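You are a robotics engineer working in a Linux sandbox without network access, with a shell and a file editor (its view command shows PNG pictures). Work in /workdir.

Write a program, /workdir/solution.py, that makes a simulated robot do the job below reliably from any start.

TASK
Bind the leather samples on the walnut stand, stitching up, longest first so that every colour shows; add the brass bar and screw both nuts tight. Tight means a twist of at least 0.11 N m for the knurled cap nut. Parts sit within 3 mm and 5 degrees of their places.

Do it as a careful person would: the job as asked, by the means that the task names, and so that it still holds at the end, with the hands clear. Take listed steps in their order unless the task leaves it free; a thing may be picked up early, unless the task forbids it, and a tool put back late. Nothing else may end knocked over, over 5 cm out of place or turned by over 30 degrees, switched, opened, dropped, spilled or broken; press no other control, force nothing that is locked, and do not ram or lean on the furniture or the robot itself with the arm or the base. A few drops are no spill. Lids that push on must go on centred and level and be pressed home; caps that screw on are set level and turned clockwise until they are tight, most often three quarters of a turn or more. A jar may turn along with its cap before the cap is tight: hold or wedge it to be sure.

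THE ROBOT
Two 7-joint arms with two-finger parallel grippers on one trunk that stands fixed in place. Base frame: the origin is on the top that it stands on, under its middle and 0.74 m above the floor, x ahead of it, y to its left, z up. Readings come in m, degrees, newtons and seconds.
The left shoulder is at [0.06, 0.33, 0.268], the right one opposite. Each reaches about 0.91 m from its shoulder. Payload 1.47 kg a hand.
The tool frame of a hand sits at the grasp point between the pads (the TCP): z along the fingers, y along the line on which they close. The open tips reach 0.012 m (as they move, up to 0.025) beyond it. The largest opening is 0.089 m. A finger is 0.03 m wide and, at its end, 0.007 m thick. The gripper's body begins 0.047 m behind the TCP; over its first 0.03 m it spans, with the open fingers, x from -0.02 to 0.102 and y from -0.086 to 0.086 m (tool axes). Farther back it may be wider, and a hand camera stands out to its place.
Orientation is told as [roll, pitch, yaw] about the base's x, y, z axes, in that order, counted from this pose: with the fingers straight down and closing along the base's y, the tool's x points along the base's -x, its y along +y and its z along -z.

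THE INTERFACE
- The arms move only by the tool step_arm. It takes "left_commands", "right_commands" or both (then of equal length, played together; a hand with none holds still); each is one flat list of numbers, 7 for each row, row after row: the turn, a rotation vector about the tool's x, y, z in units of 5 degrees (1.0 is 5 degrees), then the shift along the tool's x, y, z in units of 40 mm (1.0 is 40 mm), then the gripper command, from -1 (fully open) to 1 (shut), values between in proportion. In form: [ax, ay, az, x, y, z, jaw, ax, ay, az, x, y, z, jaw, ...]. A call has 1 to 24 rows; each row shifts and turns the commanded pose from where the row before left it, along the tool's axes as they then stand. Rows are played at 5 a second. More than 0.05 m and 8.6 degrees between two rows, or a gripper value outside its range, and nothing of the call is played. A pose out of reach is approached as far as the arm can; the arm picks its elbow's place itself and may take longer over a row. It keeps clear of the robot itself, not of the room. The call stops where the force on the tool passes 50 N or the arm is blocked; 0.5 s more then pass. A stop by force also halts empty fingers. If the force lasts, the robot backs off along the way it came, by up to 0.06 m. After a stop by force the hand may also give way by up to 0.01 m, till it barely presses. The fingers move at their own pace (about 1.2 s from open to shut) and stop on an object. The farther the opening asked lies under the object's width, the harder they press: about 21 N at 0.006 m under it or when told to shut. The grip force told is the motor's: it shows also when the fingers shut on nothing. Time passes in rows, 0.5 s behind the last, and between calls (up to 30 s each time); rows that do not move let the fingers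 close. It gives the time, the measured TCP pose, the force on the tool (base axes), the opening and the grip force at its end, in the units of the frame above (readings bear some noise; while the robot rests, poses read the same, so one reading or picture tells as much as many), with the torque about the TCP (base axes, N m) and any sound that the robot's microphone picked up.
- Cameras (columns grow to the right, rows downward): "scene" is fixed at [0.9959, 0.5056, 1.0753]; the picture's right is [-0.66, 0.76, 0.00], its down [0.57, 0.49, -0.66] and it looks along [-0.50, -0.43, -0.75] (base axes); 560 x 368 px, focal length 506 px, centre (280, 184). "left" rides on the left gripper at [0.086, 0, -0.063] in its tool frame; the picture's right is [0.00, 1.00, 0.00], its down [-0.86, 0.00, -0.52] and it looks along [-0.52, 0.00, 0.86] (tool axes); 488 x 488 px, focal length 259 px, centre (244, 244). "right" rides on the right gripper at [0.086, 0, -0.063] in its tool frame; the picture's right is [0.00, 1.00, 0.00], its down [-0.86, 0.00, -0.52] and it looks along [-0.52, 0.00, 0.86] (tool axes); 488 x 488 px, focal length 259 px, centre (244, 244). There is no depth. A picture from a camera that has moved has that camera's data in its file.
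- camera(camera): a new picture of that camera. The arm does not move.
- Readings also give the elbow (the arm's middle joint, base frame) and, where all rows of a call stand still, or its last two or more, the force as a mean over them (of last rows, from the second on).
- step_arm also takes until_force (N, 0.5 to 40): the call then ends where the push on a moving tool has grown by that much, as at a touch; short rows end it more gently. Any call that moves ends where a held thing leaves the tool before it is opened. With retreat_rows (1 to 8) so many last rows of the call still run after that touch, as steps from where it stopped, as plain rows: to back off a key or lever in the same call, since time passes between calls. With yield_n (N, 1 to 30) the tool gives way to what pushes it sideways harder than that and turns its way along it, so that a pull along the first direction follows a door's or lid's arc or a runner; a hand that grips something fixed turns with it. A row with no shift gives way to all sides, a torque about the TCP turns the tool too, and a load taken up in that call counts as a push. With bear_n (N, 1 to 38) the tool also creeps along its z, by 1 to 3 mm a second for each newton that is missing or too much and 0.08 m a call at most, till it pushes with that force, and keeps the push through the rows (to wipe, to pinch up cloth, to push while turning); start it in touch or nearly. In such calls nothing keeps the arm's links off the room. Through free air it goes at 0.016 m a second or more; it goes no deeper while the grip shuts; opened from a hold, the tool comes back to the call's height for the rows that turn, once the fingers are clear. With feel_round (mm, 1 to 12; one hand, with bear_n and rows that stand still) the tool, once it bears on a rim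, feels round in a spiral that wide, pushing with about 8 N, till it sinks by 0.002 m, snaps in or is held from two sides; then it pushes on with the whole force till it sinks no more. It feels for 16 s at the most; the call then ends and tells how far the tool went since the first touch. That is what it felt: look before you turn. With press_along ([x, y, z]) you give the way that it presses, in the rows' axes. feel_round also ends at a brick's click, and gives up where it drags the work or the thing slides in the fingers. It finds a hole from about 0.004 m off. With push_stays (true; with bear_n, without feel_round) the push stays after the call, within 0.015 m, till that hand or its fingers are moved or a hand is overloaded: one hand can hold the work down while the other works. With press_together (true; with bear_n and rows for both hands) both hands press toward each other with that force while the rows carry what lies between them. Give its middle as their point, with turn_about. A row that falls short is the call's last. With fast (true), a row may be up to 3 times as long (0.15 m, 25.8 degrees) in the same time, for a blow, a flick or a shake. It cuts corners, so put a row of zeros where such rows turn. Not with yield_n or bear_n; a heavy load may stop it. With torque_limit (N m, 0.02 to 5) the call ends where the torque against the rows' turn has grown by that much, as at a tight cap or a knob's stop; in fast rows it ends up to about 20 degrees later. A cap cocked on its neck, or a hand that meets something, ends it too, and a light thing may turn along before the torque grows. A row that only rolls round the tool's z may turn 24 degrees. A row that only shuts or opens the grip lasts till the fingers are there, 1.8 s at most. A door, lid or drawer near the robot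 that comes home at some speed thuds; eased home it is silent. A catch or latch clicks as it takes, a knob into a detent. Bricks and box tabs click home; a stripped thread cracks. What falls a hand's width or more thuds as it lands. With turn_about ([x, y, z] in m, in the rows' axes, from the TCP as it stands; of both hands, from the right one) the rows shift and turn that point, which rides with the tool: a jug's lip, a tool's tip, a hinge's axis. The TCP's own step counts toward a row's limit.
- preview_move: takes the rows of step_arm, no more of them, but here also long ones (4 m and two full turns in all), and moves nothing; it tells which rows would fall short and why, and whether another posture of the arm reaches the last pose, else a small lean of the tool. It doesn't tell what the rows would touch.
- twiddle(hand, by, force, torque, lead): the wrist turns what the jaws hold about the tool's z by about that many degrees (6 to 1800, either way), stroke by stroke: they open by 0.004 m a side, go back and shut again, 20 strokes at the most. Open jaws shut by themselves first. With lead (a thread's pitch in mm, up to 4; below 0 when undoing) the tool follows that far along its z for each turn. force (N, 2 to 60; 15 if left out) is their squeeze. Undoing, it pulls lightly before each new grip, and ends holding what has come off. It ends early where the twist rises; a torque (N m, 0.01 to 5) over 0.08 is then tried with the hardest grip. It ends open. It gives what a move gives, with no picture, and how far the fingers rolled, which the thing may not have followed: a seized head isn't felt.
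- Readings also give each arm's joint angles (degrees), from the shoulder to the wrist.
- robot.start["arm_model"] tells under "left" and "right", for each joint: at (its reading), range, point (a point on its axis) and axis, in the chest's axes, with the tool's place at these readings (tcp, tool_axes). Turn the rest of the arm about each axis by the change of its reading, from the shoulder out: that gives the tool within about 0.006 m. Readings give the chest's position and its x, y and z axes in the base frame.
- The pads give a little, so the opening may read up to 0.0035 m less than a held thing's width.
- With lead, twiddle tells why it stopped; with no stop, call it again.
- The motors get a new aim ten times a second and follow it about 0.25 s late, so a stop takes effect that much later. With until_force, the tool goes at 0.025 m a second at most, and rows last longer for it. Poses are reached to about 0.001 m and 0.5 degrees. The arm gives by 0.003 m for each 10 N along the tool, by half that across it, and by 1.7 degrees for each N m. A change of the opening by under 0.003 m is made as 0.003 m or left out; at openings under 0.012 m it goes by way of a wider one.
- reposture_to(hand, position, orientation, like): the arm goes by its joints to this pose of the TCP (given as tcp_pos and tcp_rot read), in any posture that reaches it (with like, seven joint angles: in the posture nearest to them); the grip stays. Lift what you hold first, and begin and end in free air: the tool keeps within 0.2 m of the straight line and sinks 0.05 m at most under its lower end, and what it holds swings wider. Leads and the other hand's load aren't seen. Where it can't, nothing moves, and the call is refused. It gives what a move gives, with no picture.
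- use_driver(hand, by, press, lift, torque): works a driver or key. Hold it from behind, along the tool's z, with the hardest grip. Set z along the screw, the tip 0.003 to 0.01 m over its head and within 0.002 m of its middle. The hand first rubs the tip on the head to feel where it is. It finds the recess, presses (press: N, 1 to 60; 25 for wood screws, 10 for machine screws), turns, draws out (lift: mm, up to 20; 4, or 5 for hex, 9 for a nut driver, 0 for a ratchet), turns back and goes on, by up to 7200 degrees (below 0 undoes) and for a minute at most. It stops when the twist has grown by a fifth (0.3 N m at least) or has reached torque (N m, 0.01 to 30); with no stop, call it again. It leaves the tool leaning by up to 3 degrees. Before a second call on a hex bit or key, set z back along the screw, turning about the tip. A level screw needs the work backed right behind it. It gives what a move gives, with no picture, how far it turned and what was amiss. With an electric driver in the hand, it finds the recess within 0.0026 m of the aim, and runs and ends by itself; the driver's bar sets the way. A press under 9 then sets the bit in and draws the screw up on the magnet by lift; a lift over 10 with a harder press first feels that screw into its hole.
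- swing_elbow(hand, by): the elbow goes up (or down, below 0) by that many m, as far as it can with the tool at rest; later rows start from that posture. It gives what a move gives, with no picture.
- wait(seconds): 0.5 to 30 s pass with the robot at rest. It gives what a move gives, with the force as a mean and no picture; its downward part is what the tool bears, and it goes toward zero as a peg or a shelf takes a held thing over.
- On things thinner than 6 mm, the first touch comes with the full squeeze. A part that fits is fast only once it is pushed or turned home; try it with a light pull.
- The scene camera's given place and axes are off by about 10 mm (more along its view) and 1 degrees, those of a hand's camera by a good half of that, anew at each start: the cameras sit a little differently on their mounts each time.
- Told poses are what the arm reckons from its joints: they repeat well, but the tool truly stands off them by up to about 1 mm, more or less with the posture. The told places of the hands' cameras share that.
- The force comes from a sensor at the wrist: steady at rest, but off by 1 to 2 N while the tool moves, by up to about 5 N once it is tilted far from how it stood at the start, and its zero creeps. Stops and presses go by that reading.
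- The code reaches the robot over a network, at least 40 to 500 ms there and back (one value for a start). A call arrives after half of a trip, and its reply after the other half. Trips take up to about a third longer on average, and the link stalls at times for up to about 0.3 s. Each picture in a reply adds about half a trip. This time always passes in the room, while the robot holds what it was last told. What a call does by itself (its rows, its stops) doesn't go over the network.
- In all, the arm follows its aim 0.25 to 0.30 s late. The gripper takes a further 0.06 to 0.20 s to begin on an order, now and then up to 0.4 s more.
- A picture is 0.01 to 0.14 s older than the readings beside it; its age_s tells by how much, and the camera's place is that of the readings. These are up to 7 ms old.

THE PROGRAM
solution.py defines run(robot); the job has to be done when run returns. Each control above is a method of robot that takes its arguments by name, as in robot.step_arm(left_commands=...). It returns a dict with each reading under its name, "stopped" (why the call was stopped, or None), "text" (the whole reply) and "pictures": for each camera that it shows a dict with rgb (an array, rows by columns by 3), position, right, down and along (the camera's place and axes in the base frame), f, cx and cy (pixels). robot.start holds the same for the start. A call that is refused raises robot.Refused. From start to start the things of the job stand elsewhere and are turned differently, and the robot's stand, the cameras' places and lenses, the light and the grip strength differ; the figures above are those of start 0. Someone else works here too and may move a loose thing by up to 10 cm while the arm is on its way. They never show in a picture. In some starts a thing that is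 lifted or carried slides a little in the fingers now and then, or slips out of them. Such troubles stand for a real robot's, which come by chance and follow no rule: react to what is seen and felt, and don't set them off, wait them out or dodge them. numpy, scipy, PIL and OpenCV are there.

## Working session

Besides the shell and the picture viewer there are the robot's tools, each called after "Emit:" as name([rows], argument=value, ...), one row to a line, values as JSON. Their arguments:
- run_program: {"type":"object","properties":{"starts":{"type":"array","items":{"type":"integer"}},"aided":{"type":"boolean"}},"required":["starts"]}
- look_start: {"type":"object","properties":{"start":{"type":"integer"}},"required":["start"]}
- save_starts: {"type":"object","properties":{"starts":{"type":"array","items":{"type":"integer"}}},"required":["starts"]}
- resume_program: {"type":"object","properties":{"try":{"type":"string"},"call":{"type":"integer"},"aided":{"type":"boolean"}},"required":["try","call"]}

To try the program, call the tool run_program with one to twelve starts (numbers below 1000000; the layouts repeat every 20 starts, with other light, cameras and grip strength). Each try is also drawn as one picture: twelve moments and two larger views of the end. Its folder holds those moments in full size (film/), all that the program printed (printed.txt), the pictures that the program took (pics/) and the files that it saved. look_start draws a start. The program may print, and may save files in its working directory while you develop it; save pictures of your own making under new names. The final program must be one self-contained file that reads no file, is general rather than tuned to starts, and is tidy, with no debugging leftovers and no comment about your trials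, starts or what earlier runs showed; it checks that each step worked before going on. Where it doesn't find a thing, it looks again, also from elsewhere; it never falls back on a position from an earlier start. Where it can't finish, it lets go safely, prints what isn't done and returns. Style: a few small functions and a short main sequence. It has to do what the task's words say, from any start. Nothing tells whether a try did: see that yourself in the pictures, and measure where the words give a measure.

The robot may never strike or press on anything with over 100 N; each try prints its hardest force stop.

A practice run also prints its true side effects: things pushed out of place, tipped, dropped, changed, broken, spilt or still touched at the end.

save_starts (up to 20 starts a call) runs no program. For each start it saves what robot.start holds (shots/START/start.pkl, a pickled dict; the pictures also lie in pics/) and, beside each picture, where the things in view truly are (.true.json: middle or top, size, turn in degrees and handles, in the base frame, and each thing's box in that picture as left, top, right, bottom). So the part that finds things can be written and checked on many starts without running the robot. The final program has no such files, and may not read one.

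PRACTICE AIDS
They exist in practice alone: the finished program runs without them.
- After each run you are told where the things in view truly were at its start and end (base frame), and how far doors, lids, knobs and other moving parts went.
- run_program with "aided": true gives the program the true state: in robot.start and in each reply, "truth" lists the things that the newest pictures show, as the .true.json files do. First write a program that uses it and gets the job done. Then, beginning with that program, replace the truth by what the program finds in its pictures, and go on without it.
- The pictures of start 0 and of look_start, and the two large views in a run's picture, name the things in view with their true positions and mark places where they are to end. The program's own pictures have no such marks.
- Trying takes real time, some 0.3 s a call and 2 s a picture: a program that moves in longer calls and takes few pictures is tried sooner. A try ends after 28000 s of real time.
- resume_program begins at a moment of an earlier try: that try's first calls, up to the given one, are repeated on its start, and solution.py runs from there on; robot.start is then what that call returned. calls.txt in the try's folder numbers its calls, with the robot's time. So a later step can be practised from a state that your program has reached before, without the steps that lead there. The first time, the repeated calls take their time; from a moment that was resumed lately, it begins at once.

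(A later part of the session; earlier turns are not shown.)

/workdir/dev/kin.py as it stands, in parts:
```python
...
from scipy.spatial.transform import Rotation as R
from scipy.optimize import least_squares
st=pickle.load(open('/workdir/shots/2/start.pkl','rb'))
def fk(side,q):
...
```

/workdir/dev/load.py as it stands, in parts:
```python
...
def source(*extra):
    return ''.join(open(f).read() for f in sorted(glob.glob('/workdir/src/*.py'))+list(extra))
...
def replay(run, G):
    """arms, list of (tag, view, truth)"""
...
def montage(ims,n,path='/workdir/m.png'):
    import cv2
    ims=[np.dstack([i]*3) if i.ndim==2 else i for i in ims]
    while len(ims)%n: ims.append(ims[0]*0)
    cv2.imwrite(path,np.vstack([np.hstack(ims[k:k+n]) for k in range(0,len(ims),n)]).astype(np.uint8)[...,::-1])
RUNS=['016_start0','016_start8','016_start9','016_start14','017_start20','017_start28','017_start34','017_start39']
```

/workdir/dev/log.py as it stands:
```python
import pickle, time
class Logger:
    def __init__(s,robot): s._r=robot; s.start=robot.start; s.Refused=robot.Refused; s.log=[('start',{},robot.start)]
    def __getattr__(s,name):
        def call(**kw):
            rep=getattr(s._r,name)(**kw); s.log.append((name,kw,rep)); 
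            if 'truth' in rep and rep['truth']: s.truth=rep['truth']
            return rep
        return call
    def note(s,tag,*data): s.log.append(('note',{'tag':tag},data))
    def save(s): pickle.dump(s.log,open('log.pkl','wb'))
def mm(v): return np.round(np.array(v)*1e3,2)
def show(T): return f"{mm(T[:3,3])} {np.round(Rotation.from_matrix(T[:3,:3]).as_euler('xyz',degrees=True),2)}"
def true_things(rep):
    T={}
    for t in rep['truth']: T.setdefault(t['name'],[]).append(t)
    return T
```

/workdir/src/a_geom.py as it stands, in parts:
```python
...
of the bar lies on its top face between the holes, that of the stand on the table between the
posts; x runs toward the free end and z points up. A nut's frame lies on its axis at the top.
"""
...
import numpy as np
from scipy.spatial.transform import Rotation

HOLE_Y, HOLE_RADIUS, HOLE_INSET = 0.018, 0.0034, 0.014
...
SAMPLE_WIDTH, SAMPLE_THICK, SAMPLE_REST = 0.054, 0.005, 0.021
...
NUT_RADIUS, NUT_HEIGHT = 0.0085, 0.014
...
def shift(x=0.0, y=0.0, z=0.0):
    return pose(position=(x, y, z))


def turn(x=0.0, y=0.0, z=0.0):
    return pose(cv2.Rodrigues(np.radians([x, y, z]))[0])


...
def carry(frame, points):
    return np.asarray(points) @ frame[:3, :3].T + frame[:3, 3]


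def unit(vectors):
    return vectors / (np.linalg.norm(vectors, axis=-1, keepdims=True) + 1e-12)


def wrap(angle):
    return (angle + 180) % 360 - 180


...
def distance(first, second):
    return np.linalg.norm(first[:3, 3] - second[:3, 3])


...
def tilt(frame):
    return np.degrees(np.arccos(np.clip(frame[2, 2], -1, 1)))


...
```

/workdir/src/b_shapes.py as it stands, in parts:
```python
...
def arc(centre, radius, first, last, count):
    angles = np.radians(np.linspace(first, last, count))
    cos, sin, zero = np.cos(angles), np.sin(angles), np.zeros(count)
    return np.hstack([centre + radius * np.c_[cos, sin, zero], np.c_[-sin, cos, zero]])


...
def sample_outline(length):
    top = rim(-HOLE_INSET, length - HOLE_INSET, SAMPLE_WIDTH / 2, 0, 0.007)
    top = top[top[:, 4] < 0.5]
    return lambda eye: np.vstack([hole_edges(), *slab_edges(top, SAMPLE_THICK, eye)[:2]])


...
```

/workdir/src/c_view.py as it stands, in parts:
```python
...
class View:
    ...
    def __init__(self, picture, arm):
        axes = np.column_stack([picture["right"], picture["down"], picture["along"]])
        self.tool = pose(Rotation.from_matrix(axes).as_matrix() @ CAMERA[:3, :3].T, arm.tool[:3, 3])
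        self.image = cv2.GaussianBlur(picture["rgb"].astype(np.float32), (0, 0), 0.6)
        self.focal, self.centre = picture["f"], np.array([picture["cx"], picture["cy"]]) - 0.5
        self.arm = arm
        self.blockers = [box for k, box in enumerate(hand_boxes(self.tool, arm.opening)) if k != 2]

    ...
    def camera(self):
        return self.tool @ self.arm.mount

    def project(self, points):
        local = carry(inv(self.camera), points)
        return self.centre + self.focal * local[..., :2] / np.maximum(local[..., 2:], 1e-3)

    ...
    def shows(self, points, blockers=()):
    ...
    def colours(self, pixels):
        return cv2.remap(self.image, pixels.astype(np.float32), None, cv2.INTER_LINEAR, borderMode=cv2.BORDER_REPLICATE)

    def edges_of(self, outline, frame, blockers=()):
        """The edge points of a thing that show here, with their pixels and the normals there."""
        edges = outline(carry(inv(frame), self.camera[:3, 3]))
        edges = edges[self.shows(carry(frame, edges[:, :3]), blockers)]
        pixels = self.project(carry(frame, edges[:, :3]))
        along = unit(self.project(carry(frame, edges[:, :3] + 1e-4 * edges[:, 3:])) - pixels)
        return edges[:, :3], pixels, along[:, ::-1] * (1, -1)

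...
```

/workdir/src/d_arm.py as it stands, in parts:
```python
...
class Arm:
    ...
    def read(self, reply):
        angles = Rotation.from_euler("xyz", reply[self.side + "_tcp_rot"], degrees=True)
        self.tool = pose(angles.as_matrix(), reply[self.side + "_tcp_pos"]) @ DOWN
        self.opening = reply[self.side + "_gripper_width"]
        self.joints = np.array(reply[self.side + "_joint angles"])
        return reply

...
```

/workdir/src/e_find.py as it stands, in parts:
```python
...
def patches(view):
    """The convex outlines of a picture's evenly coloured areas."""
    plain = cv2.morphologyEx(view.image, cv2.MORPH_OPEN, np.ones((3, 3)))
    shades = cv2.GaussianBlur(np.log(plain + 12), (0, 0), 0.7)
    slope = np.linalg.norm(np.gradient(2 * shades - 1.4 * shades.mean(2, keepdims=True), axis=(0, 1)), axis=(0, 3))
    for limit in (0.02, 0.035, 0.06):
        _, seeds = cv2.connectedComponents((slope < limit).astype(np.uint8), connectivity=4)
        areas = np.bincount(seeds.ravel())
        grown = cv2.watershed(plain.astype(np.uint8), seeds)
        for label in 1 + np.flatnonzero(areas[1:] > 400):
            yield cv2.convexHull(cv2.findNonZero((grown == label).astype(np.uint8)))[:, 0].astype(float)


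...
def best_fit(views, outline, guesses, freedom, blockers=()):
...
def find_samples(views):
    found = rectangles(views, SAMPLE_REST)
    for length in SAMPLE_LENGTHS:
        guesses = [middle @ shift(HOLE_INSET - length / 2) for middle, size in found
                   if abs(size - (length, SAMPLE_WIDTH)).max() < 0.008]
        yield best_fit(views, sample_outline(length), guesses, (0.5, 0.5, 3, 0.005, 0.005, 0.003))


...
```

View /workdir/m.png

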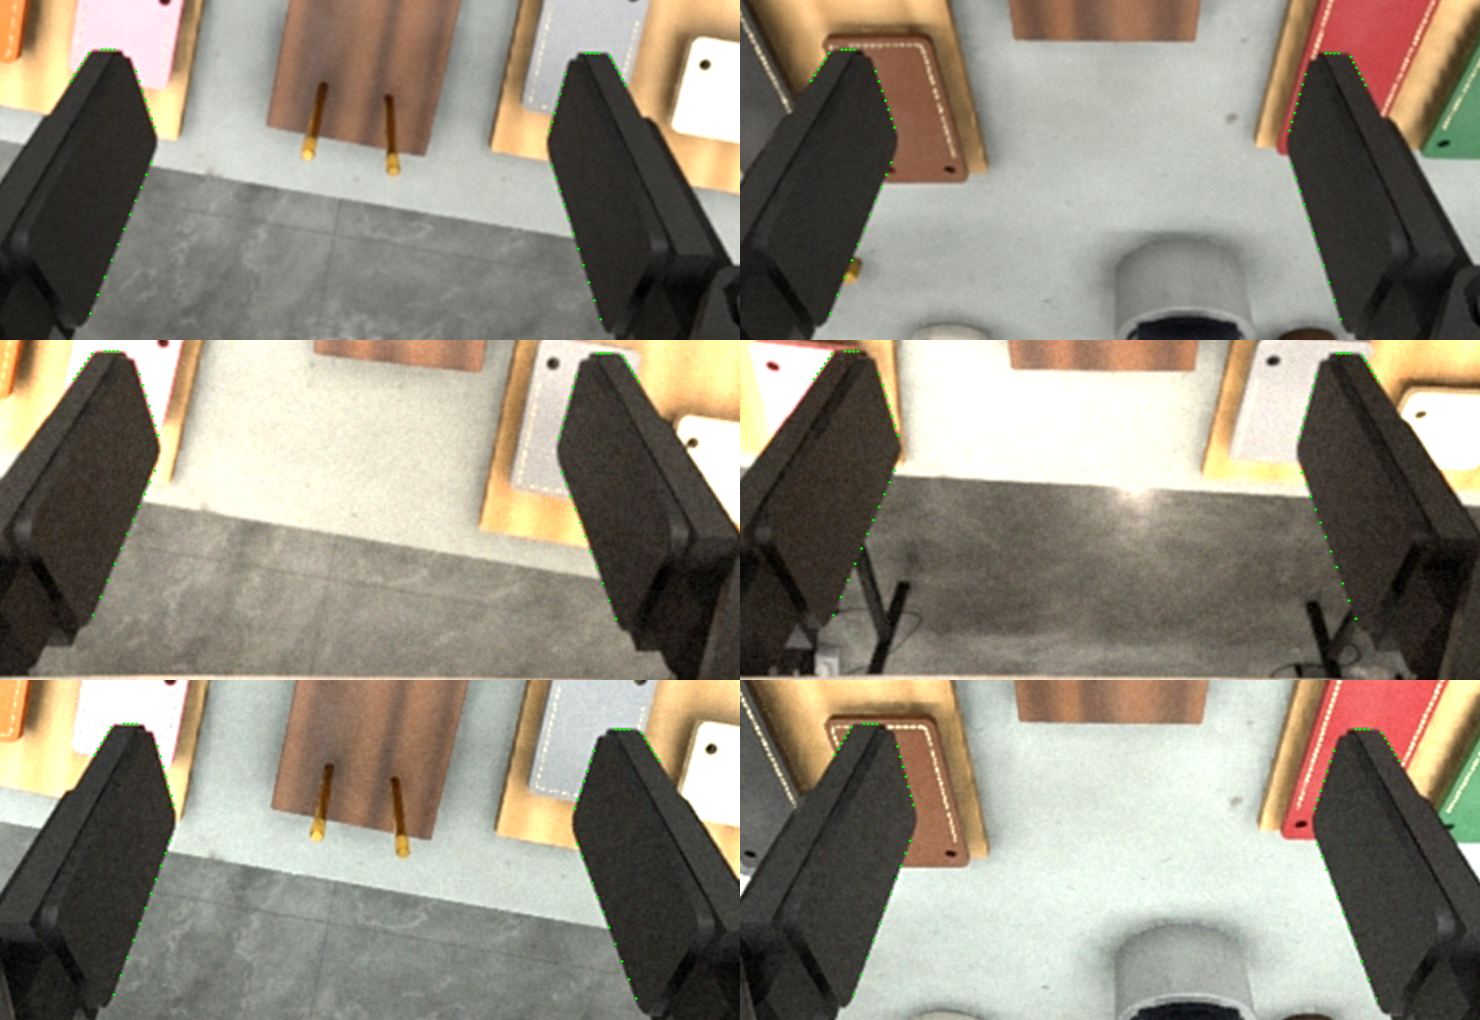

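```bash
cd /workdir; python3 - <<'EOF'
s=open('src/e_find.py').read()
s=s.replace("np.ones((3, 3)))\n    shades","np.ones((5, 5)))\n    shades")
s=s.replace('''                   if abs(size - (length, SAMPLE_WIDTH)).max() < 0.008]
        yield best_fit(views, sample_outline(length), guesses, (0.5, 0.5, 3, 0.005, 0.005, 0.003))
''','''                   if abs(size - (length, SAMPLE_WIDTH)).max() < 0.005]
        frame, support = best_fit(views, sample_outline(length), guesses, (0.5, 0.5, 3, 0.005, 0.005, 0.003))
        yield frame, support
        if frame is not None:
            found = [item for item in found if distance(item[0], frame @ shift(length / 2 - HOLE_INSET)) > 0.02]
''')
open('src/e_find.py','w').write(s)
EOF
python3 /tmp/p3.py | grep -v mount; python3 /tmp/p2.py | grep -v times
```

```text
    bla 8:-3,-2,-1 red 9:-2,-1,-1 blu 3:-1,-1,-1 bro 5:-1,-0,3 gre 6:-1,-1,-0 ora 9:-6,-1,-1 gre 9:-2,-1,-0 yel 3:-6,-1,-1 pin 9:-1,-1,0 cre 11:-6,-1,1
    bla 8:-7,-1,-1 red 9:-1,-1,0 blu 3:-0,-0,-0 bro 7:0,1,2 gre 6:-6,0,0 ora 9:-1,-1,-0 gre 9:-1,-0,1 yel 6:-6,-3,-0 pin 9:-1,-1,0 cre 7:-5,-1,-0
    bla 8:-8,-1,-1 red 7:-20,1,2 blu 3:-4,-0,1 bro 7:0,1,3 gre 7:-29,1,4 ora 9:-7,-1,-0 gre 9:-1,-1,-0 yel 6:-5,-0,1 pin 12:-1,-1,-0 cre 10:-5,-0,0
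    bla 7:-7,-1,-0 red 9:-5,-1,-0 blu 3:-1,-0,0 bro 7:1,2,6 gre 6:-7,-0,1 ora 9:-6,-1,1 gre 12:-1,-1,0 yel 5:-6,-1,0 pin 9:-1,-0,-0 cre 9:-1,0,1
    bla 6:-7,-1,-1 red 8:-7,-1,-1 blu 3:-7,-1,-1 bro 6:0,1,5 gre 6:-7,-1,-0 ora 9:-6,-1,-0 gre 8:-18,-1,-0 yel 3:-6,-0,-0 pin 7:-7,-0,-0 cre 6:-1,0,1
    bla 6:-1,-1,-0 red 8:-13,-0,1 blu 3:-1,-1,-0 bro 6:-1,0,3 gre 6:0,1,1 ora 9:-6,-1,-0 gre 12:-1,-1,0 yel 5:-5,-0,0 pin 9:-1,-1,0 cre 9:-6,-1,0
    bla 6:-1,1,3 red 9:-8,-2,0 blu 3:-8,-1,-1 bro 8:2,3,6 gre 6:-8,-1,-0 ora 9:-7,-1,-0 gre 9:-1,-1,0 yel 3:-7,-1,-1 pin 9:-2,-1,1 cre 12:-0,0,1
    bla 8:-1,-1,1 red 8:-1,1,3 blu 3:-1,-1,-0 bro 6:2,3,7 gre 9:-8,0,2 ora 9:-4,-1,0 gre 9:-13,-1,0 yel 4:-2,-1,-1 pin 12:-1,-1,0 cre 9:-5,-0,1
016_start0 stand [ 0.29  0.2  -0.4 ] 0.73 [ 0.08  1.12 -0.59] 0.8 [0.25 0.57 0.45] 0.81
    bla 0.8/-1.6/-0/0.83 red 0.6/0.1/-0/0.74 blu 2.0/0.2/1/0.68 bro 0.6/-0.7/-1/0.86 gre 0.2/0.4/-0/0.79 ora 0.3/-0.0/-1/0.84 gre 1.0/-0.9/-0/0.84 yel 1.0/0.1/-0/0.85 pin 0.5/-0.3/-0/0.84 cre 0.8/-0.8/-0/0.84
    board [129.1   -1.57 -19.32] [ 0.05 -0.09  0.05] 0.46
    board [129.34 -82.73 -21.41] [ 0.17  0.06 -0.28] 0.57
016_start8 stand [ 1.12 -0.69 -0.25] 0.84 [-0.28 -1.05  0.45] 0.87 [-0.44 -0.8   0.19] 0.83
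    bla 0.3/-0.1/0/0.94 red 0.5/0.1/1/0.92 blu 1.2/-0.4/2/0.72 bro 0.6/-0.1/0/0.89 gre 0.3/0.2/1/0.91 ora 0.8/0.5/0/0.91 gre 0.9/-0.1/0/0.93 yel 1.0/0.4/0/0.90 pin 0.6/0.3/0/0.91 cre 0.6/0.2/0/0.91
    board [ 1.2953e+02  1.1000e-01 -2.0990e+01] [-0.03  0.1   0.01] 0.58
    board [129.52 -82.36 -21.45] [ 0.05  0.18 -0.23] 0.63
016_start9 stand [ 0.95  1.04 -0.14] 0.75 [0.26 0.44 0.22] 0.82 [ 0.25  0.11 -0.06] 0.8
    bla 0.3/-0.4/0/0.91 red 0.6/-0.1/0/0.88 blu 1.6/-1.6/1/0.67 bro 0.6/-0.5/-0/0.81 gre 0.4/0.4/0/0.85 ora 0.5/0.5/0/0.81 gre 0.5/-0.4/0/0.88 yel 0.3/-0.4/-0/0.85 pin 0.4/0.1/0/0.84 cre 1.0/0.2/0/0.84
    board [129.84  -0.27 -20.79] [ 0.12  0.13 -0.04] 0.63
    board [129.4  -81.98 -21.22] [ 0.12  0.14 -0.05] 0.59
016_start14 stand [1.55 0.65 0.71] 0.65 [ 0.15  0.64 -0.11] 0.78 [0.31 0.05 0.52] 0.8
    bla 1.3/0.8/-0/0.80 red 1.5/0.4/0/0.81 blu 1.4/0.7/1/0.64 bro 0.8/0.7/0/0.77 gre 1.0/0.8/0/0.78 ora 0.6/0.1/0/0.81 gre 0.8/0.3/0/0.81 yel 1.2/0.2/-0/0.71 pin 1.0/-0.1/0/0.68 cre 0.8/-0.0/0/0.71
    board [129.7    0.41 -21.92] [0.08 0.13 0.15] 0.76
    board [129.71 -82.26 -21.07] [-0.16 -0.1  -0.08] 0.6
017_start20 stand [1.42 1.16 0.21] 0.8 [1.2  0.31 0.59] 0.71 [0.46 0.07 0.47] 0.87
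    bla 1.0/-0.4/-0/0.85 red 1.3/-0.6/-0/0.81 blu 0.9/-1.2/-0/0.85 bro 1.1/-0.2/-0/0.76 gre 1.4/-0.7/-0/0.80 ora 1.6/-0.4/-0/0.80 gre 1.5/-0.0/-0/0.74 yel 1.1/-0.8/-0/0.80 pin 1.4/-0.0/-0/0.70 cre 1.1/0.8/0/0.63
    board [129.91  -0.36 -20.76] [-0.01  0.16  0.03] 0.65
    board [130.07 -81.83 -20.95] [ 0.13  0.3  -0.29] 0.62
017_start28 stand [ 1.78 -0.27 -0.98] 0.81 [-0.18 -0.55 -0.  ] 0.89 [-0.22 -0.32  0.76] 0.84
    bla 0.4/-0.3/0/0.94 red 0.5/-0.2/0/0.91 blu 1.9/-0.4/2/0.68 bro 0.8/-0.1/0/0.94 gre 0.7/-0.1/1/0.93 ora 0.5/-0.5/0/0.88 gre 0.7/-0.5/0/0.92 yel 0.9/-0.9/1/0.96 pin 0.3/-0.3/0/0.94 cre 0.4/0.0/0/0.96
    board [ 1.2927e+02  4.0000e-02 -2.0920e+01] [0.02 0.16 0.08] 0.49
    board [129.52 -82.01 -20.74] [-0.06 -0.01 -0.03] 0.61
017_start34 stand [ 0.31  0.46 -0.23] 0.82 [0.24 1.23 0.01] 0.74 [0.22 0.14 0.65] 0.73
    bla 0.7/3.4/-0/0.78 red 1.7/-3.3/-0/0.64 blu 2.1/-2.4/1/0.58 bro 1.4/1.1/0/0.63 gre 0.6/-2.9/0/0.56 ora 1.1/-2.5/0/0.70 gre 1.3/0.4/-0/0.76 yel 1.8/-1.5/0/0.80 pin 1.8/-1.5/0/0.65 cre 0.8/2.3/0/0.72
    board [128.15   1.73 -24.58] [-0.18  0.14  0.16] 0.67
    board [129.81 -79.65 -16.99] [-0.24 -0.33  0.03] 0.41
017_start39 stand [ 1.78  0.2  -0.49] 0.8 [-0.05 -0.29  0.41] 0.82 [-0.32 -0.99 -0.42] 0.82
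    bla 0.4/0.3/-0/0.93 red 0.5/-0.1/0/0.90 blu 0.4/0.1/0/0.95 bro 0.7/-0.1/0/0.89 gre 0.5/0.0/0/0.87 ora 0.5/0.2/0/0.94 gre 0.5/0.2/-0/0.92 yel 0.7/0.4/0/0.92 pin 0.8/-0.0/0/0.89 cre 0.8/0.5/0/0.92
    board [129.77  -0.   -21.37] [0.02 0.09 0.1 ] 0.74
    board [129.81 -82.08 -20.71] [-0.13  0.   -0.09] 0.71
```

```bash
cd /workdir; cat > /tmp/p4.py <<'EOF'
import sys,time; sys.path.insert(0,'/workdir/dev')
from load import *
exec(source('/workdir/dev/log.py'))
import pickle
cal=pickle.load(open('/workdir/dev/cal.pkl','rb')); ims=[]
for run in ['017_start28','016_start9']:
    arms,V=replay(run,globals()); L=arms['left']; L.mount=cal[run]['left']
    f=cal[run]['samples'][2]
    for t,v,_ in V[:6]:
        pts,P,N=v.edges_of(sample_outline(0.13),f)
        if len(P)<5: continue
        im=cv2.resize(v.rgb,None,fx=3,fy=3,interpolation=cv2.INTER_CUBIC)
        for p in P: cv2.circle(im,tuple(int(round(a*16)) for a in p*3+1),12,(0,255,0),-1,cv2.LINE_AA,4)
        c=(P.mean(0)*3).astype(int); im=cv2.copyMakeBorder(im,300,300,300,300,0)
        ims.append(im[c[1]+40:c[1]+560,c[0]+120:c[0]+480])
montage(ims,4)
EOF
python3 /tmp/p4.py
```

```text
(no output)
```

View /workdir/m.png

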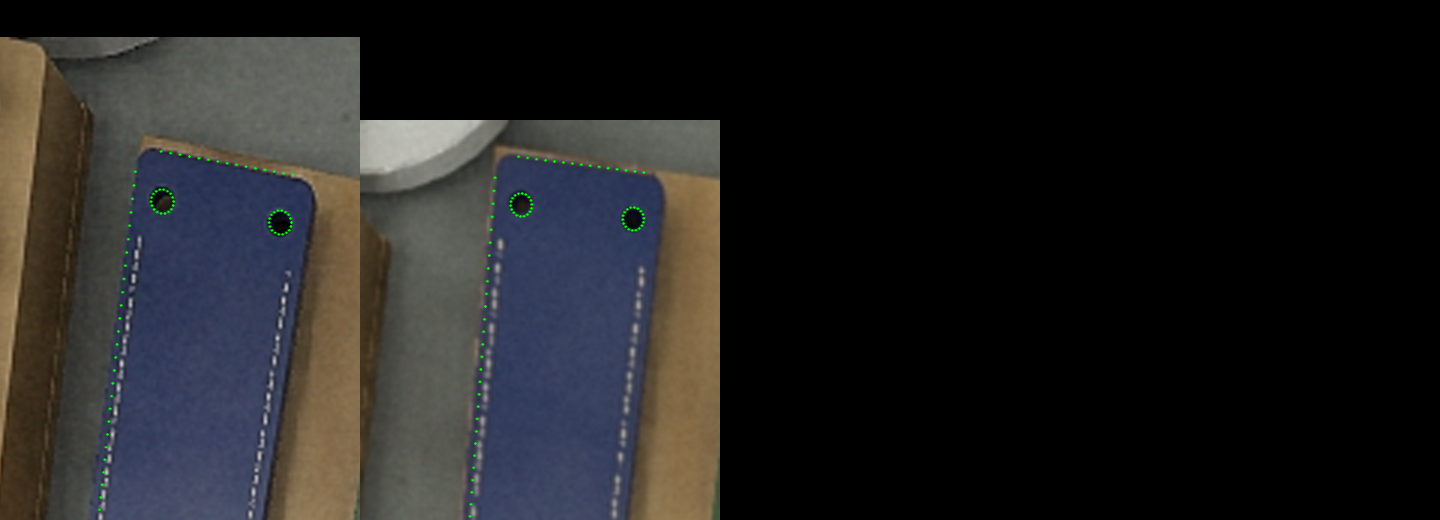

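```bash
cd /workdir; python3 - <<'EOF'
s=open('src/c_view.py').read()
s=s.replace('''        self.image = cv2.GaussianBlur(picture["rgb"].astype(np.float32), (0, 0), 0.6)
''','''        self.image = cv2.GaussianBlur(picture["rgb"].astype(np.float32), (0, 0), 0.6)
        self.plain = cv2.morphologyEx(self.image, cv2.MORPH_OPEN, cv2.getStructuringElement(cv2.MORPH_ELLIPSE, (5, 5)))
''')
s=s.replace("cv2.remap(self.image,","cv2.remap(self.plain,")
open('src/c_view.py','w').write(s)
s=open('src/e_find.py').read()
s=s.replace('''    plain = cv2.morphologyEx(view.image, cv2.MORPH_OPEN, np.ones((5, 5)))
''','').replace("np.log(plain","np.log(view.plain").replace("(plain.astype","(view.plain.astype")
open('src/e_find.py','w').write(s)
EOF
python3 /tmp/p2.py | grep -v -E "times|board"; python3 /tmp/p3.py | grep mount
```

```text
016_start0 stand [ 0.12  0.19 -0.36] 0.75 [ 0.04  1.12 -0.68] 0.81 [0.24 0.56 0.39] 0.83
    bla 0.9/-1.6/-0/0.82 red 0.6/0.2/-0/0.68 blu 0.9/0.4/-0/0.86 bro 0.7/-1.1/-1/0.84 gre 0.2/0.3/-0/0.77 ora 0.4/-0.0/-1/0.84 gre 0.9/-0.8/-0/0.86 yel 1.0/0.4/-1/0.88 pin 0.5/-0.3/-0/0.83 cre 0.9/-0.7/-0/0.89
016_start8 stand [ 0.77 -0.78 -0.12] 0.87 [-0.24 -1.03  0.29] 0.83 [-0.5  -0.77  0.1 ] 0.85
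    bla 0.3/-0.5/0/0.94 red 0.5/0.1/1/0.90 blu 0.4/-0.5/1/0.95 bro 0.6/-0.6/0/0.88 gre 0.4/0.3/1/0.86 ora 0.8/0.5/0/0.91 gre 1.0/-0.2/0/0.90 yel 0.9/0.4/0/0.89 pin 0.7/0.4/0/0.94 cre 0.7/0.2/0/0.86
016_start9 stand [0.5  0.81 0.08] 0.81 [0.2  0.46 0.1 ] 0.78 [ 0.16  0.1  -0.15] 0.78
    bla 0.3/-0.4/0/0.91 red 0.5/-0.2/0/0.89 blu 1.0/-1.7/0/0.82 bro 0.5/-0.8/-0/0.82 gre 0.2/0.1/0/0.85 ora 0.4/0.4/0/0.82 gre 0.4/-0.3/0/0.85 yel 0.2/-0.4/0/0.81 pin 0.4/0.2/0/0.90 cre 0.8/0.2/0/0.79
016_start14 stand [1.67 0.59 0.86] 0.64 [ 0.1   0.66 -0.27] 0.77 [0.24 0.06 0.42] 0.77
    bla 1.1/1.3/-0/0.84 red 1.4/0.1/0/0.73 blu 0.6/1.3/0/0.79 bro 1.1/0.5/0/0.73 gre 0.8/0.4/0/0.71 ora 0.6/-0.3/0/0.75 gre 0.9/0.3/0/0.80 yel 1.2/0.0/0/0.68 pin 1.2/-0.1/0/0.69 cre 0.8/0.5/-0/0.72
017_start20 stand [1.19 1.16 0.28] 0.74 [1.11 0.37 0.38] 0.72 [0.37 0.1  0.28] 0.86
    bla 1.0/0.1/-0/0.88 red 1.4/-0.8/-0/0.80 blu 0.9/-1.4/-0/0.87 bro 1.2/-0.4/-0/0.73 gre 1.1/-1.3/-0/0.78 ora 1.6/-0.7/-0/0.77 gre 1.4/0.2/-0/0.78 yel 0.9/-1.0/-0/0.78 pin 1.3/-0.1/-0/0.77 cre 1.2/0.7/-0/0.62
017_start28 stand [ 1.42 -0.47 -0.72] 0.84 [-0.23 -0.52 -0.16] 0.88 [-0.3  -0.26  0.65] 0.82
    bla 0.5/-0.7/0/0.94 red 0.4/-0.0/0/0.93 blu 0.5/-0.5/1/0.88 bro 0.7/-0.4/0/0.92 gre 0.7/0.2/1/0.93 ora 0.5/-0.5/0/0.94 gre 0.6/-0.5/0/0.93 yel 0.9/-0.8/0/0.96 pin 0.5/-0.2/0/0.95 cre 0.3/-0.2/0/0.95
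017_start34 stand [ 0.52  0.48 -0.18] 0.82 [0.2  1.27 0.03] 0.73 [0.11 0.11 0.64] 0.72
    bla 1.0/4.0/-0/0.71 red 1.6/-2.5/0/0.52 blu 1.5/-0.9/0/0.76 bro 1.7/1.0/0/0.63 gre 0.4/-3.3/0/0.52 ora 1.4/-2.8/0/0.64 gre 1.6/0.5/-0/0.73 yel 1.9/-1.9/0/0.82 pin 2.1/-2.1/0/0.63 cre 1.1/2.0/0/0.62
017_start39 stand [ 1.55  0.1  -0.5 ] 0.82 [-0.04 -0.28  0.24] 0.87 [-0.31 -1.08 -0.48] 0.83
    bla 0.3/0.4/-0/0.89 red 0.4/-0.3/0/0.87 blu 0.5/0.1/0/0.91 bro 0.6/-0.3/0/0.90 gre 0.3/-0.2/0/0.90 ora 0.4/0.1/0/0.91 gre 0.4/0.3/-0/0.94 yel 0.6/0.2/0/0.90 pin 0.8/-0.1/0/0.88 cre 0.7/0.6/0/0.90
016_start0 mount [ 3.64 -5.28 -6.96] [-0.3   0.56 -0.03] | [ 6.15  3.05 14.95] [-0.09 -0.52 -0.46]
016_start8 mount [ 4.07  2.58 -7.07] [-0.12  0.06 -0.49] | [ 1.9  -3.05 11.17] [ 0.61 -0.22 -0.35]
016_start9 mount [ 4.12  1.58 -3.51] [ 0.12 -0.32 -0.14] | [-2.38  0.24  5.03] [-0.22 -0.17 -0.46]
016_start14 mount [ 4.35 -3.08 -3.67] [-0.43 -0.43 -0.31] | [8.37 3.05 1.66] [ 0.4   0.36 -0.48]
017_start20 mount [ 2.66  6.22 -2.3 ] [ 0.19 -0.29 -0.17] | [  2.69   1.79 -13.91] [ 0.02 -0.15  0.42]
017_start28 mount [-3.57  3.72 11.08] [0.35 0.34 0.04] | [-0.11  0.73  2.04] [0.93 0.01 0.43]
017_start34 mount [-2.94 -0.66 -2.34] [ 0.12  0.46 -0.71] | [-4.11  2.78 -8.58] [ 0.21  0.78 -0.03]
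017_start39 mount [ -2.05   5.67 -13.95] [ 0.36  0.32 -0.56] | [ 5.18 -0.75 -9.42] [-0.3  -0.56  0.34]
```

```bash
cd /workdir; cat > /tmp/p5.py <<'EOF'
import sys,time; sys.path.insert(0,'/workdir/dev')
from load import *
exec(source('/workdir/dev/log.py'))
import pickle
cal=pickle.load(open('/workdir/dev/cal.pkl','rb')); ims=[]
for run in RUNS:
    arms,V=replay(run,globals())
    for s in arms: arms[s].mount=cal[run][s]
    out=[]
    for side in ('left','right'):
        vs=[v for t,v,_ in V if t=='stand' and v.arm.side==side]
        v=vs[0]; b=cal[run]['boards']; st=cal[run]['stand']
        def gb(c): return np.log((c[...,1]+4)/(c[...,2]+4))
        wood=np.vstack([carry(B,np.array(list(itertools.product(np.linspace(-.15,.15,20),np.linspace(-.11,.11,16),[.008])))) for B in b])
        W=np.concatenate([gb(v.colours(v.project(wood[v.shows(wood)])[None])[0]) for v in vs])
        table=carry(st,np.array([(x,y,0) for x in (-.05,-.06) for y in np.linspace(-.04,.04,9)]))
        Tb=np.median(np.concatenate([gb(v.colours(v.project(table)[None])[0]) for v in vs]))
        out.append((round(float(Tb),2),np.round(np.percentile(W,[40,50,60])-Tb,2)))
        arms[side].white=Tb
    print(run,out)
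    for t,v,tr in V:
        if t=='brass' and run[:3]=='017':
            g=gb(v.image)-v.arm.white
            c=v.rgb[192-40:192+40,244-40:244+40]; m=g[192-40:192+40,244-40:244+40]
            ims.append(cv2.resize(np.hstack([c,cv2.applyColorMap(np.clip(m*255/1.5,0,255).astype(np.uint8),cv2.COLORMAP_JET)[...,::-1]]),None,fx=2,fy=2,interpolation=cv2.INTER_NEAREST))
montage(ims,5)
EOF
python3 /tmp/p5.py
```

```text
016_start0 [(0.01, array([0.26, 0.29, 0.32])), (-0.0, array([0.26, 0.29, 0.31]))]
016_start8 [(0.11, array([0.27, 0.3 , 0.32])), (0.1, array([0.26, 0.29, 0.32]))]
016_start9 [(0.08, array([0.27, 0.29, 0.31])), (0.1, array([0.26, 0.28, 0.3 ]))]
016_start14 [(0.04, array([0.27, 0.3 , 0.31])), (0.04, array([0.26, 0.3 , 0.31]))]
017_start20 [(0.1, array([0.26, 0.29, 0.32])), (-0.01, array([0.24, 0.28, 0.3 ]))]
017_start28 [(0.06, array([0.27, 0.3 , 0.32])), (0.06, array([0.27, 0.29, 0.32]))]
017_start34 [(0.05, array([0.27, 0.29, 0.31])), (0.02, array([0.27, 0.3 , 0.32]))]
017_start39 [(0.06, array([0.26, 0.29, 0.31])), (0.05, array([0.25, 0.28, 0.3 ]))]
```

View /workdir/m.png

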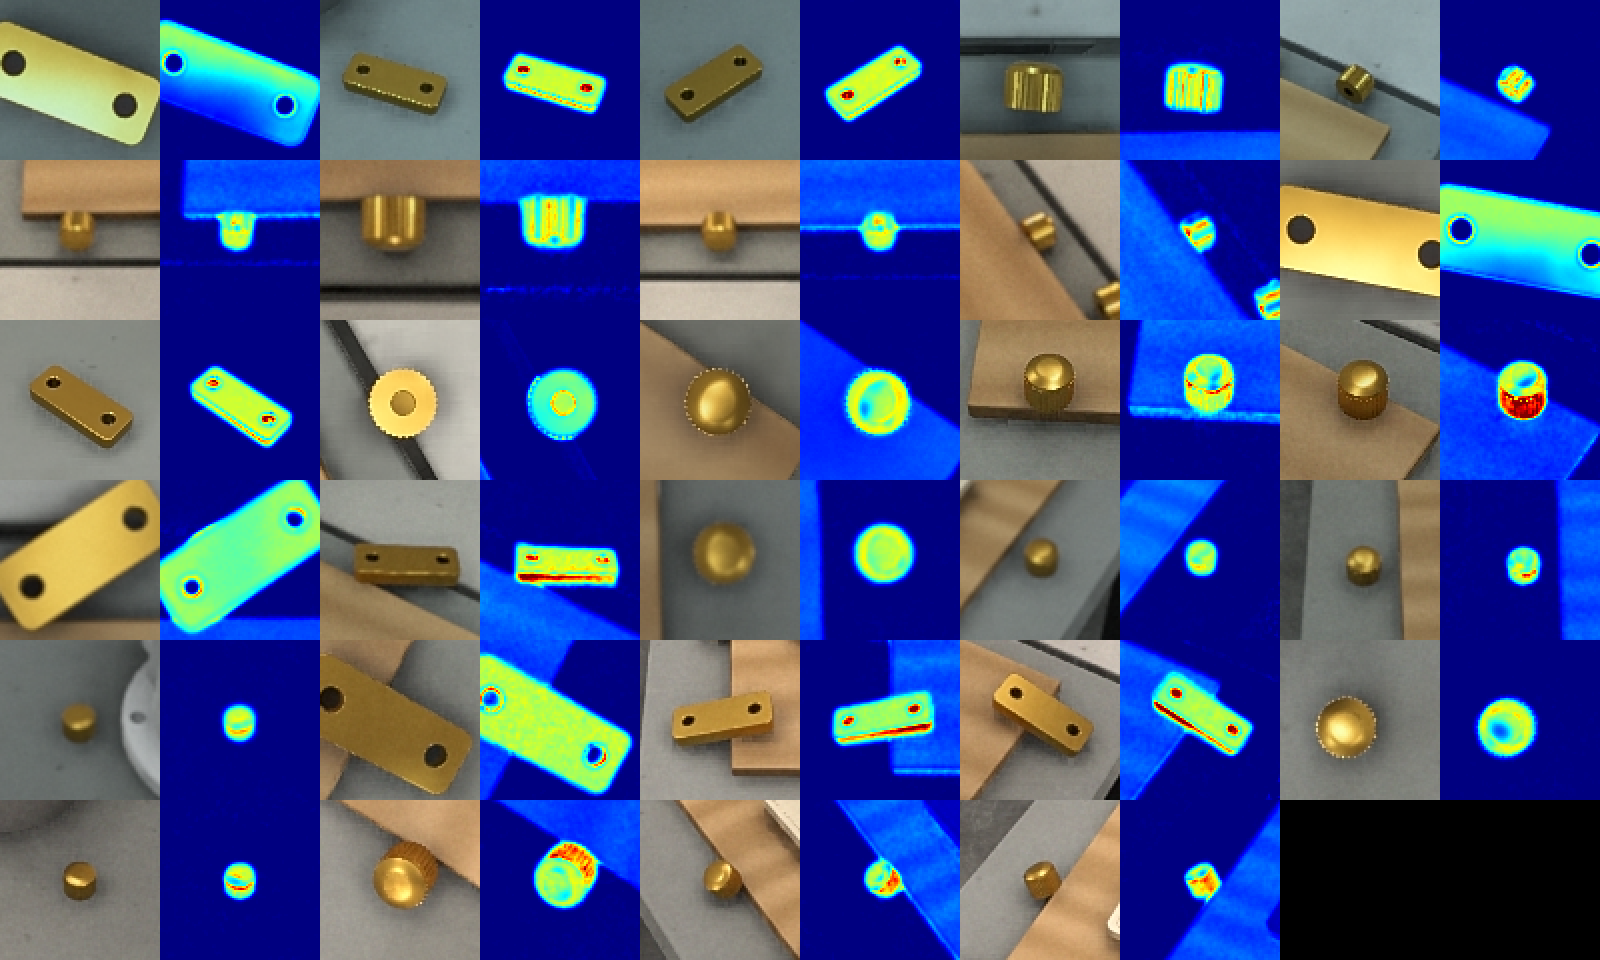

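```bash
cd /workdir; python3 - <<'EOF'
s=open('src/a_geom.py').read()
s=s.replace("from scipy.spatial","from scipy.optimize import least_squares\nfrom scipy.spatial")
s=s.replace("A nut's frame lies on its axis at the top.","A nut's frame lies in the mouth of its bore.")
open('src/a_geom.py','w').write(s)
EOF
cat > /tmp/brass.py <<'EOF'
NUT_POINTS = np.vstack([arc((0, 0, z), radius, 0, 345, 24)[:, :3] for radius, z in ((0.0084, 0), (0.0084, 0.0105), (0.0072, 0.0127), (0.004, NUT_HEIGHT))])
COMPASS = arc((0, 0, 0), 1, 0, 345, 24)[:, :2].T

def brass_blobs(view):
    """The convex outlines of a picture's brass-coloured areas."""
    yellow = np.log((view.image[..., 1] + 4) / (view.image[..., 2] + 4))
    mask = (yellow > np.percentile(yellow, 15) + 0.58) & (view.image[..., 0] > view.image[..., 1]) & (view.image[..., 0] < 2 * view.image[..., 1])
    mask = cv2.morphologyEx(mask.astype(np.uint8), cv2.MORPH_OPEN, np.ones((3, 3)))
    contours, _ = cv2.findContours(mask, cv2.RETR_EXTERNAL, cv2.CHAIN_APPROX_NONE)
    return [cv2.convexHull(contour)[:, 0].astype(float) for contour in contours if len(contour) > 20]

def fit_silhouette(sightings, points, guess):
    def placed(change):
        return guess @ shift(*change[3:] / 1000) @ turn(*change[:3] * 5)

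    def misfit(change):
        body = carry(placed(change), points)
        return np.hstack([(view.project(body) @ COMPASS).max(0) - (blob @ COMPASS).max(0) - 0.4 for view, blob in sightings]+[change*0.01])

    result = least_squares(misfit, np.zeros(6), loss="cauchy", f_scale=0.7, diff_step=None, max_nfev=30, ftol=1e-3)
    return placed(result.x), result.cost / len(sightings)

def bore_contrast(view, frame):
    if unit(view.camera[:3, 3] - frame[:3, 3]) @ frame[:3, 2] > -0.35:
        return 0.0
    inner, outer = (np.median(view.colours(view.project(carry(frame, arc((0, 0, 0), radius, 0, 345, 24)[:, :3]))[None])[..., :2].sum(2)) for radius in (0.002, 0.0055))
    return np.log(inner / outer)
EOF
cat > /tmp/p6.py <<'EOF'
import sys,time; sys.path.insert(0,'/workdir/dev')
from load import *
exec(source('/workdir/dev/log.py','/tmp/brass.py'))
import pickle
cal=pickle.load(open('/workdir/dev/cal.pkl','rb')); ims=[]
for run in RUNS:
    arms,V=replay(run,globals())
    for s in arms: arms[s].mount=cal[run][s]
    nuts={}
    for t,v,tr in V:
        if t!='brass': continue
        for x in tr:
            if 'cap nut' in x['name'] and np.linalg.norm(v.project(np.array(x['centre']))-(244,192))<25: nuts.setdefault(tuple(x['centre']),(x,[]))[1].append(v)
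    for x,views in nuts.values():
        c=np.array(x['centre']); S=[]
        for v in views[:2]:
            B=brass_blobs(v); S.append((v,min(B,key=lambda b:np.linalg.norm(b.mean(0)-v.project(c)))))
        res=[]; t0=time.time()
        for R in [turn(),turn(x=180)]+[turn(z=a)@turn(y=90) for a in range(0,360,60)]:
            f,cost=fit_silhouette(S,NUT_POINTS,shift(*c+(0.002,-0.002,0.003))@R@shift(z=-0.007))
            res.append((round(cost,2),round(tilt(f)),round(np.degrees(np.arctan2(f[1,2],f[0,2]))),mm(carry(f,(0,0,.007))-c).round(1).tolist(),[round(float(bore_contrast(v,f)),2) for v,_ in S]))
        res.sort(); print(run,x['centre'],x['tilt'],x['yaw'],len(S),round(time.time()-t0,1))
        last=None
        for r in res[:5]:
            if last is None or abs(r[1]-last[1])>10 or (abs(wrap(r[2]-last[2]))>20 and 20<r[1]<160): print('      ',r)
            last=r
EOF
python3 /tmp/p6.py
```

```text
016_start0 [0.445, 0.375, 0.009] 88 2.0 2 0.1
       (np.float64(5.83), 170, 68, [-0.5, -1.1, 0.4], [0.07, -0.26])
       (np.float64(5.85), 9, -113, [-0.8, -1.7, 3.8], [0.0, 0.0])
       (np.float64(6.2), 96, 87, [-0.7, -1.0, -0.4], [0.0, 0.0])
       (np.float64(6.51), 84, -95, [-0.7, -2.9, -0.8], [0.0, 0.0])
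       (np.float64(7.28), 110, 0, [0.1, -2.3, -0.4], [0.0, 0.0])
016_start0 [0.389, 0.367, 0.009] 88 173.0 2 0.1
       (np.float64(4.97), 95, 88, [-0.3, -1.4, -0.4], [0.0, 0.0])
       (np.float64(5.59), 82, -93, [-0.5, -3.4, -1.0], [0.0, 0.0])
       (np.float64(5.72), 165, 52, [-0.0, -1.8, 0.2], [-0.03, -0.17])
       (np.float64(5.91), 14, -111, [-0.5, -2.6, 3.9], [0.0, 0.0])
       (np.float64(6.11), 68, -3, [0.6, -2.5, -0.7], [0.0, 0.0])
016_start8 [0.177, 0.392, 0.007] 180 111.0 1 0.1
       (np.float64(0.89), 11, 14, [-0.9, 0.2, 1.1], [0.0])
       (np.float64(0.92), 168, -164, [-1.7, 0.1, -4.4], [-0.39])
       (np.float64(2.33), 57, 66, [-2.0, 1.8, -17.0], [0.0])
       (np.float64(2.73), 120, 95, [-2.6, 1.8, -18.5], [0.0])
016_start8 [0.443, 0.34, 0.015] 0 -131.0 2 0.1
       (np.float64(1.14), 167, -59, [-0.2, -1.0, -2.2], [0.37, 0.38])
       (np.float64(1.38), 8, 120, [-0.6, -0.4, 0.9], [0.0, 0.0])
       (np.float64(4.42), 60, -58, [-0.1, -1.4, -1.2], [0.0, 0.0])
       (np.float64(5.31), 104, -144, [-1.4, -1.0, -1.6], [0.0, 0.0])
       (np.float64(5.54), 109, -171, [-1.4, -0.6, -1.0], [0.0, 0.18])
016_start9 [0.47, 0.244, 0.007] 0 -68.0 2 0.1
       (np.float64(4.31), 5, 128, [0.4, -0.1, 0.9], [0.0, 0.0])
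       (np.float64(6.54), 167, 114, [0.5, -0.7, 1.2], [0.06, 0.29])
       (np.float64(9.05), 97, -59, [0.9, -0.2, 0.8], [0.0, 0.0])
       (np.float64(9.09), 92, 72, [0.0, 0.5, -0.1], [0.0, 0.0])
       (np.float64(9.14), 90, 3, [0.7, -0.1, -0.2], [0.0, 0.0])
016_start9 [0.48, 0.2, 0.007] 0 -19.0 2 0.1
       (np.float64(4.52), 5, 127, [-0.3, 0.1, 0.4], [0.0, 0.0])
       (np.float64(6.57), 163, 121, [-0.1, -0.4, 1.7], [0.04, 0.26])
       (np.float64(8.86), 94, -64, [0.7, -0.0, -0.1], [0.0, 0.0])
       (np.float64(9.12), 89, 74, [-0.4, 0.6, 0.0], [0.0, 0.0])
       (np.float64(9.21), 90, 171, [-0.8, 0.7, -0.3], [0.0, 0.0])
016_start14 [0.47, 0.245, 0.007] 0 -143.0 2 0.1
       (np.float64(3.62), 176, 129, [-0.9, 0.8, -2.2], [0.08, -0.12])
       (np.float64(4.04), 13, -178, [-0.4, 0.6, 1.1], [0.0, 0.0])
       (np.float64(8.05), 85, -123, [-0.8, 0.1, -0.4], [0.0, 0.0])
       (np.float64(8.08), 82, 8, [-0.1, 0.8, 1.1], [0.0, 0.0])
       (np.float64(8.19), 96, 177, [-0.8, 1.0, -0.4], [0.0, 0.0])
017_start20 [0.445, 0.375, 0.009] 88 2.0 2 0.1
       (np.float64(4.73), 86, 85, [0.4, 0.5, -1.6], [0.0, -0.7])
       (np.float64(4.82), 18, -8, [0.6, -1.2, 0.1], [0.0, 0.0])
       (np.float64(4.95), 89, 91, [0.3, -0.1, -1.3], [0.0, -0.55])
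       (np.float64(5.14), 99, -98, [0.3, -2.0, -0.6], [0.0, 0.0])
       (np.float64(5.36), 166, -1, [1.0, -1.2, -2.7], [-0.13, 0.0])
017_start20 [0.389, 0.367, 0.009] 88 173.0 2 0.1
       (np.float64(2.89), 95, 92, [0.6, -0.1, -1.3], [0.0, 0.0])
       (np.float64(4.22), 164, -175, [-0.2, -1.1, -2.1], [-0.17, 0.04])
       (np.float64(4.57), 107, -87, [0.6, -2.5, -1.1], [0.0, 0.05])
017_start28 [0.177, 0.392, 0.007] 180 111.0 1 0.1
       (np.float64(0.98), 4, -69, [-0.2, 1.5, 1.8], [0.0])
       (np.float64(1.01), 178, -50, [0.1, 1.1, -2.2], [-0.38])
       (np.float64(1.9), 57, -171, [-1.4, 1.5, -17.2], [0.0])
       (np.float64(2.26), 140, 2, [0.8, 1.6, -19.9], [-0.1])
017_start28 [0.443, 0.34, 0.015] 0 -131.0 2 0.1
       (np.float64(2.8), 174, 70, [0.0, 1.2, -0.8], [0.4, 0.37])
       (np.float64(3.21), 6, 129, [-0.1, 0.6, 1.6], [0.0, 0.0])
       (np.float64(5.78), 74, 26, [0.8, 1.1, 0.4], [0.0, 0.0])
       (np.float64(5.96), 75, 113, [-0.4, 1.6, -1.3], [0.0, 0.0])
       (np.float64(6.15), 109, -61, [0.4, 0.3, 0.2], [0.0, -0.0])
017_start34 [0.47, 0.245, 0.007] 0 -143.0 2 0.1
       (np.float64(4.11), 4, -84, [0.1, 0.7, -0.7], [0.0, 0.0])
       (np.float64(4.15), 176, 97, [0.0, 0.9, -3.7], [0.11, 0.24])
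       (np.float64(5.75), 145, 115, [-0.8, 2.9, -3.4], [-0.01, 0.29])
       (np.float64(7.66), 83, -173, [-0.6, 1.2, -1.0], [0.0, 0.0])
       (np.float64(7.73), 101, -127, [-0.3, 0.8, -1.0], [0.0, 0.0])
017_start34 [0.017, 0.256, 0.007] 0 98.0 1 0.1
       (np.float64(0.18), 123, 149, [-10.8, 7.2, -13.8], [0.24])
       (np.float64(0.3), 83, -33, [-18.4, 11.8, -26.7], [0.0])
       (np.float64(0.3), 148, 149, [-2.8, 2.4, -4.4], [0.13])
       (np.float64(0.36), 33, -31, [0.1, 0.7, 0.2], [0.0])
017_start39 [0.054, 0.087, 0.007] 0 -67.0 2 0.1
       (np.float64(2.28), 178, 167, [-0.7, -0.7, -3.4], [0.44, 0.0])
       (np.float64(2.38), 2, -9, [-0.6, -0.8, -0.2], [0.0, 0.0])
       (np.float64(5.25), 101, -64, [-0.5, -1.1, -1.9], [0.0, 0.0])
       (np.float64(5.48), 104, 30, [-0.2, -0.3, -2.5], [0.0, 0.0])
       (np.float64(6.07), 93, 123, [-1.2, -0.0, -1.8], [0.0, 0.0])
017_start39 [0.461, 0.253, 0.011] 33 -104.0 2 0.1
       (np.float64(2.15), 147, 173, [-2.4, 0.8, -2.3], [0.13, 0.03])
       (np.float64(2.39), 42, 174, [-2.1, 0.7, 0.0], [0.0, 0.0])
       (np.float64(2.98), 136, -11, [-0.3, 0.6, -1.1], [0.14, 0.09])
       (np.float64(3.56), 110, -96, [-1.5, -0.1, -0.7], [0.0, 0.06])
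```

```bash
cd /workdir; cat > /tmp/p7.py <<'EOF'
import sys,time; sys.path.insert(0,'/workdir/dev')
from load import *
exec(source('/workdir/dev/log.py','/tmp/brass.py'))
import pickle
cal=pickle.load(open('/workdir/dev/cal.pkl','rb')); ims=[]
for run in ['016_start0','017_start20','017_start28','017_start39']:
    arms,V=replay(run,globals())
    for s in arms: arms[s].mount=cal[run][s]
    for t,v,tr in V:
        if t!='brass': continue
        for x in tr:
            c=np.array(x['centre']); p=v.project(c)
            if 'cap nut' in x['name'] and np.linalg.norm(p-(244,192))<25:
                b=min(brass_blobs(v),key=lambda b:np.linalg.norm(b.mean(0)-p))
                o=p.astype(int)-22; im=cv2.resize(v.rgb[o[1]:o[1]+44,o[0]:o[0]+44],None,fx=7,fy=7,interpolation=cv2.INTER_CUBIC)
                im=np.clip(im*1.4,0,255).astype(np.uint8)
                cv2.polylines(im,[((b-o)*7+3).astype(np.int32)],True,(0,255,0))
                ims.append(im)
montage(ims[:20],5)
EOF
python3 /tmp/p7.py
```

```text
(no output)
```

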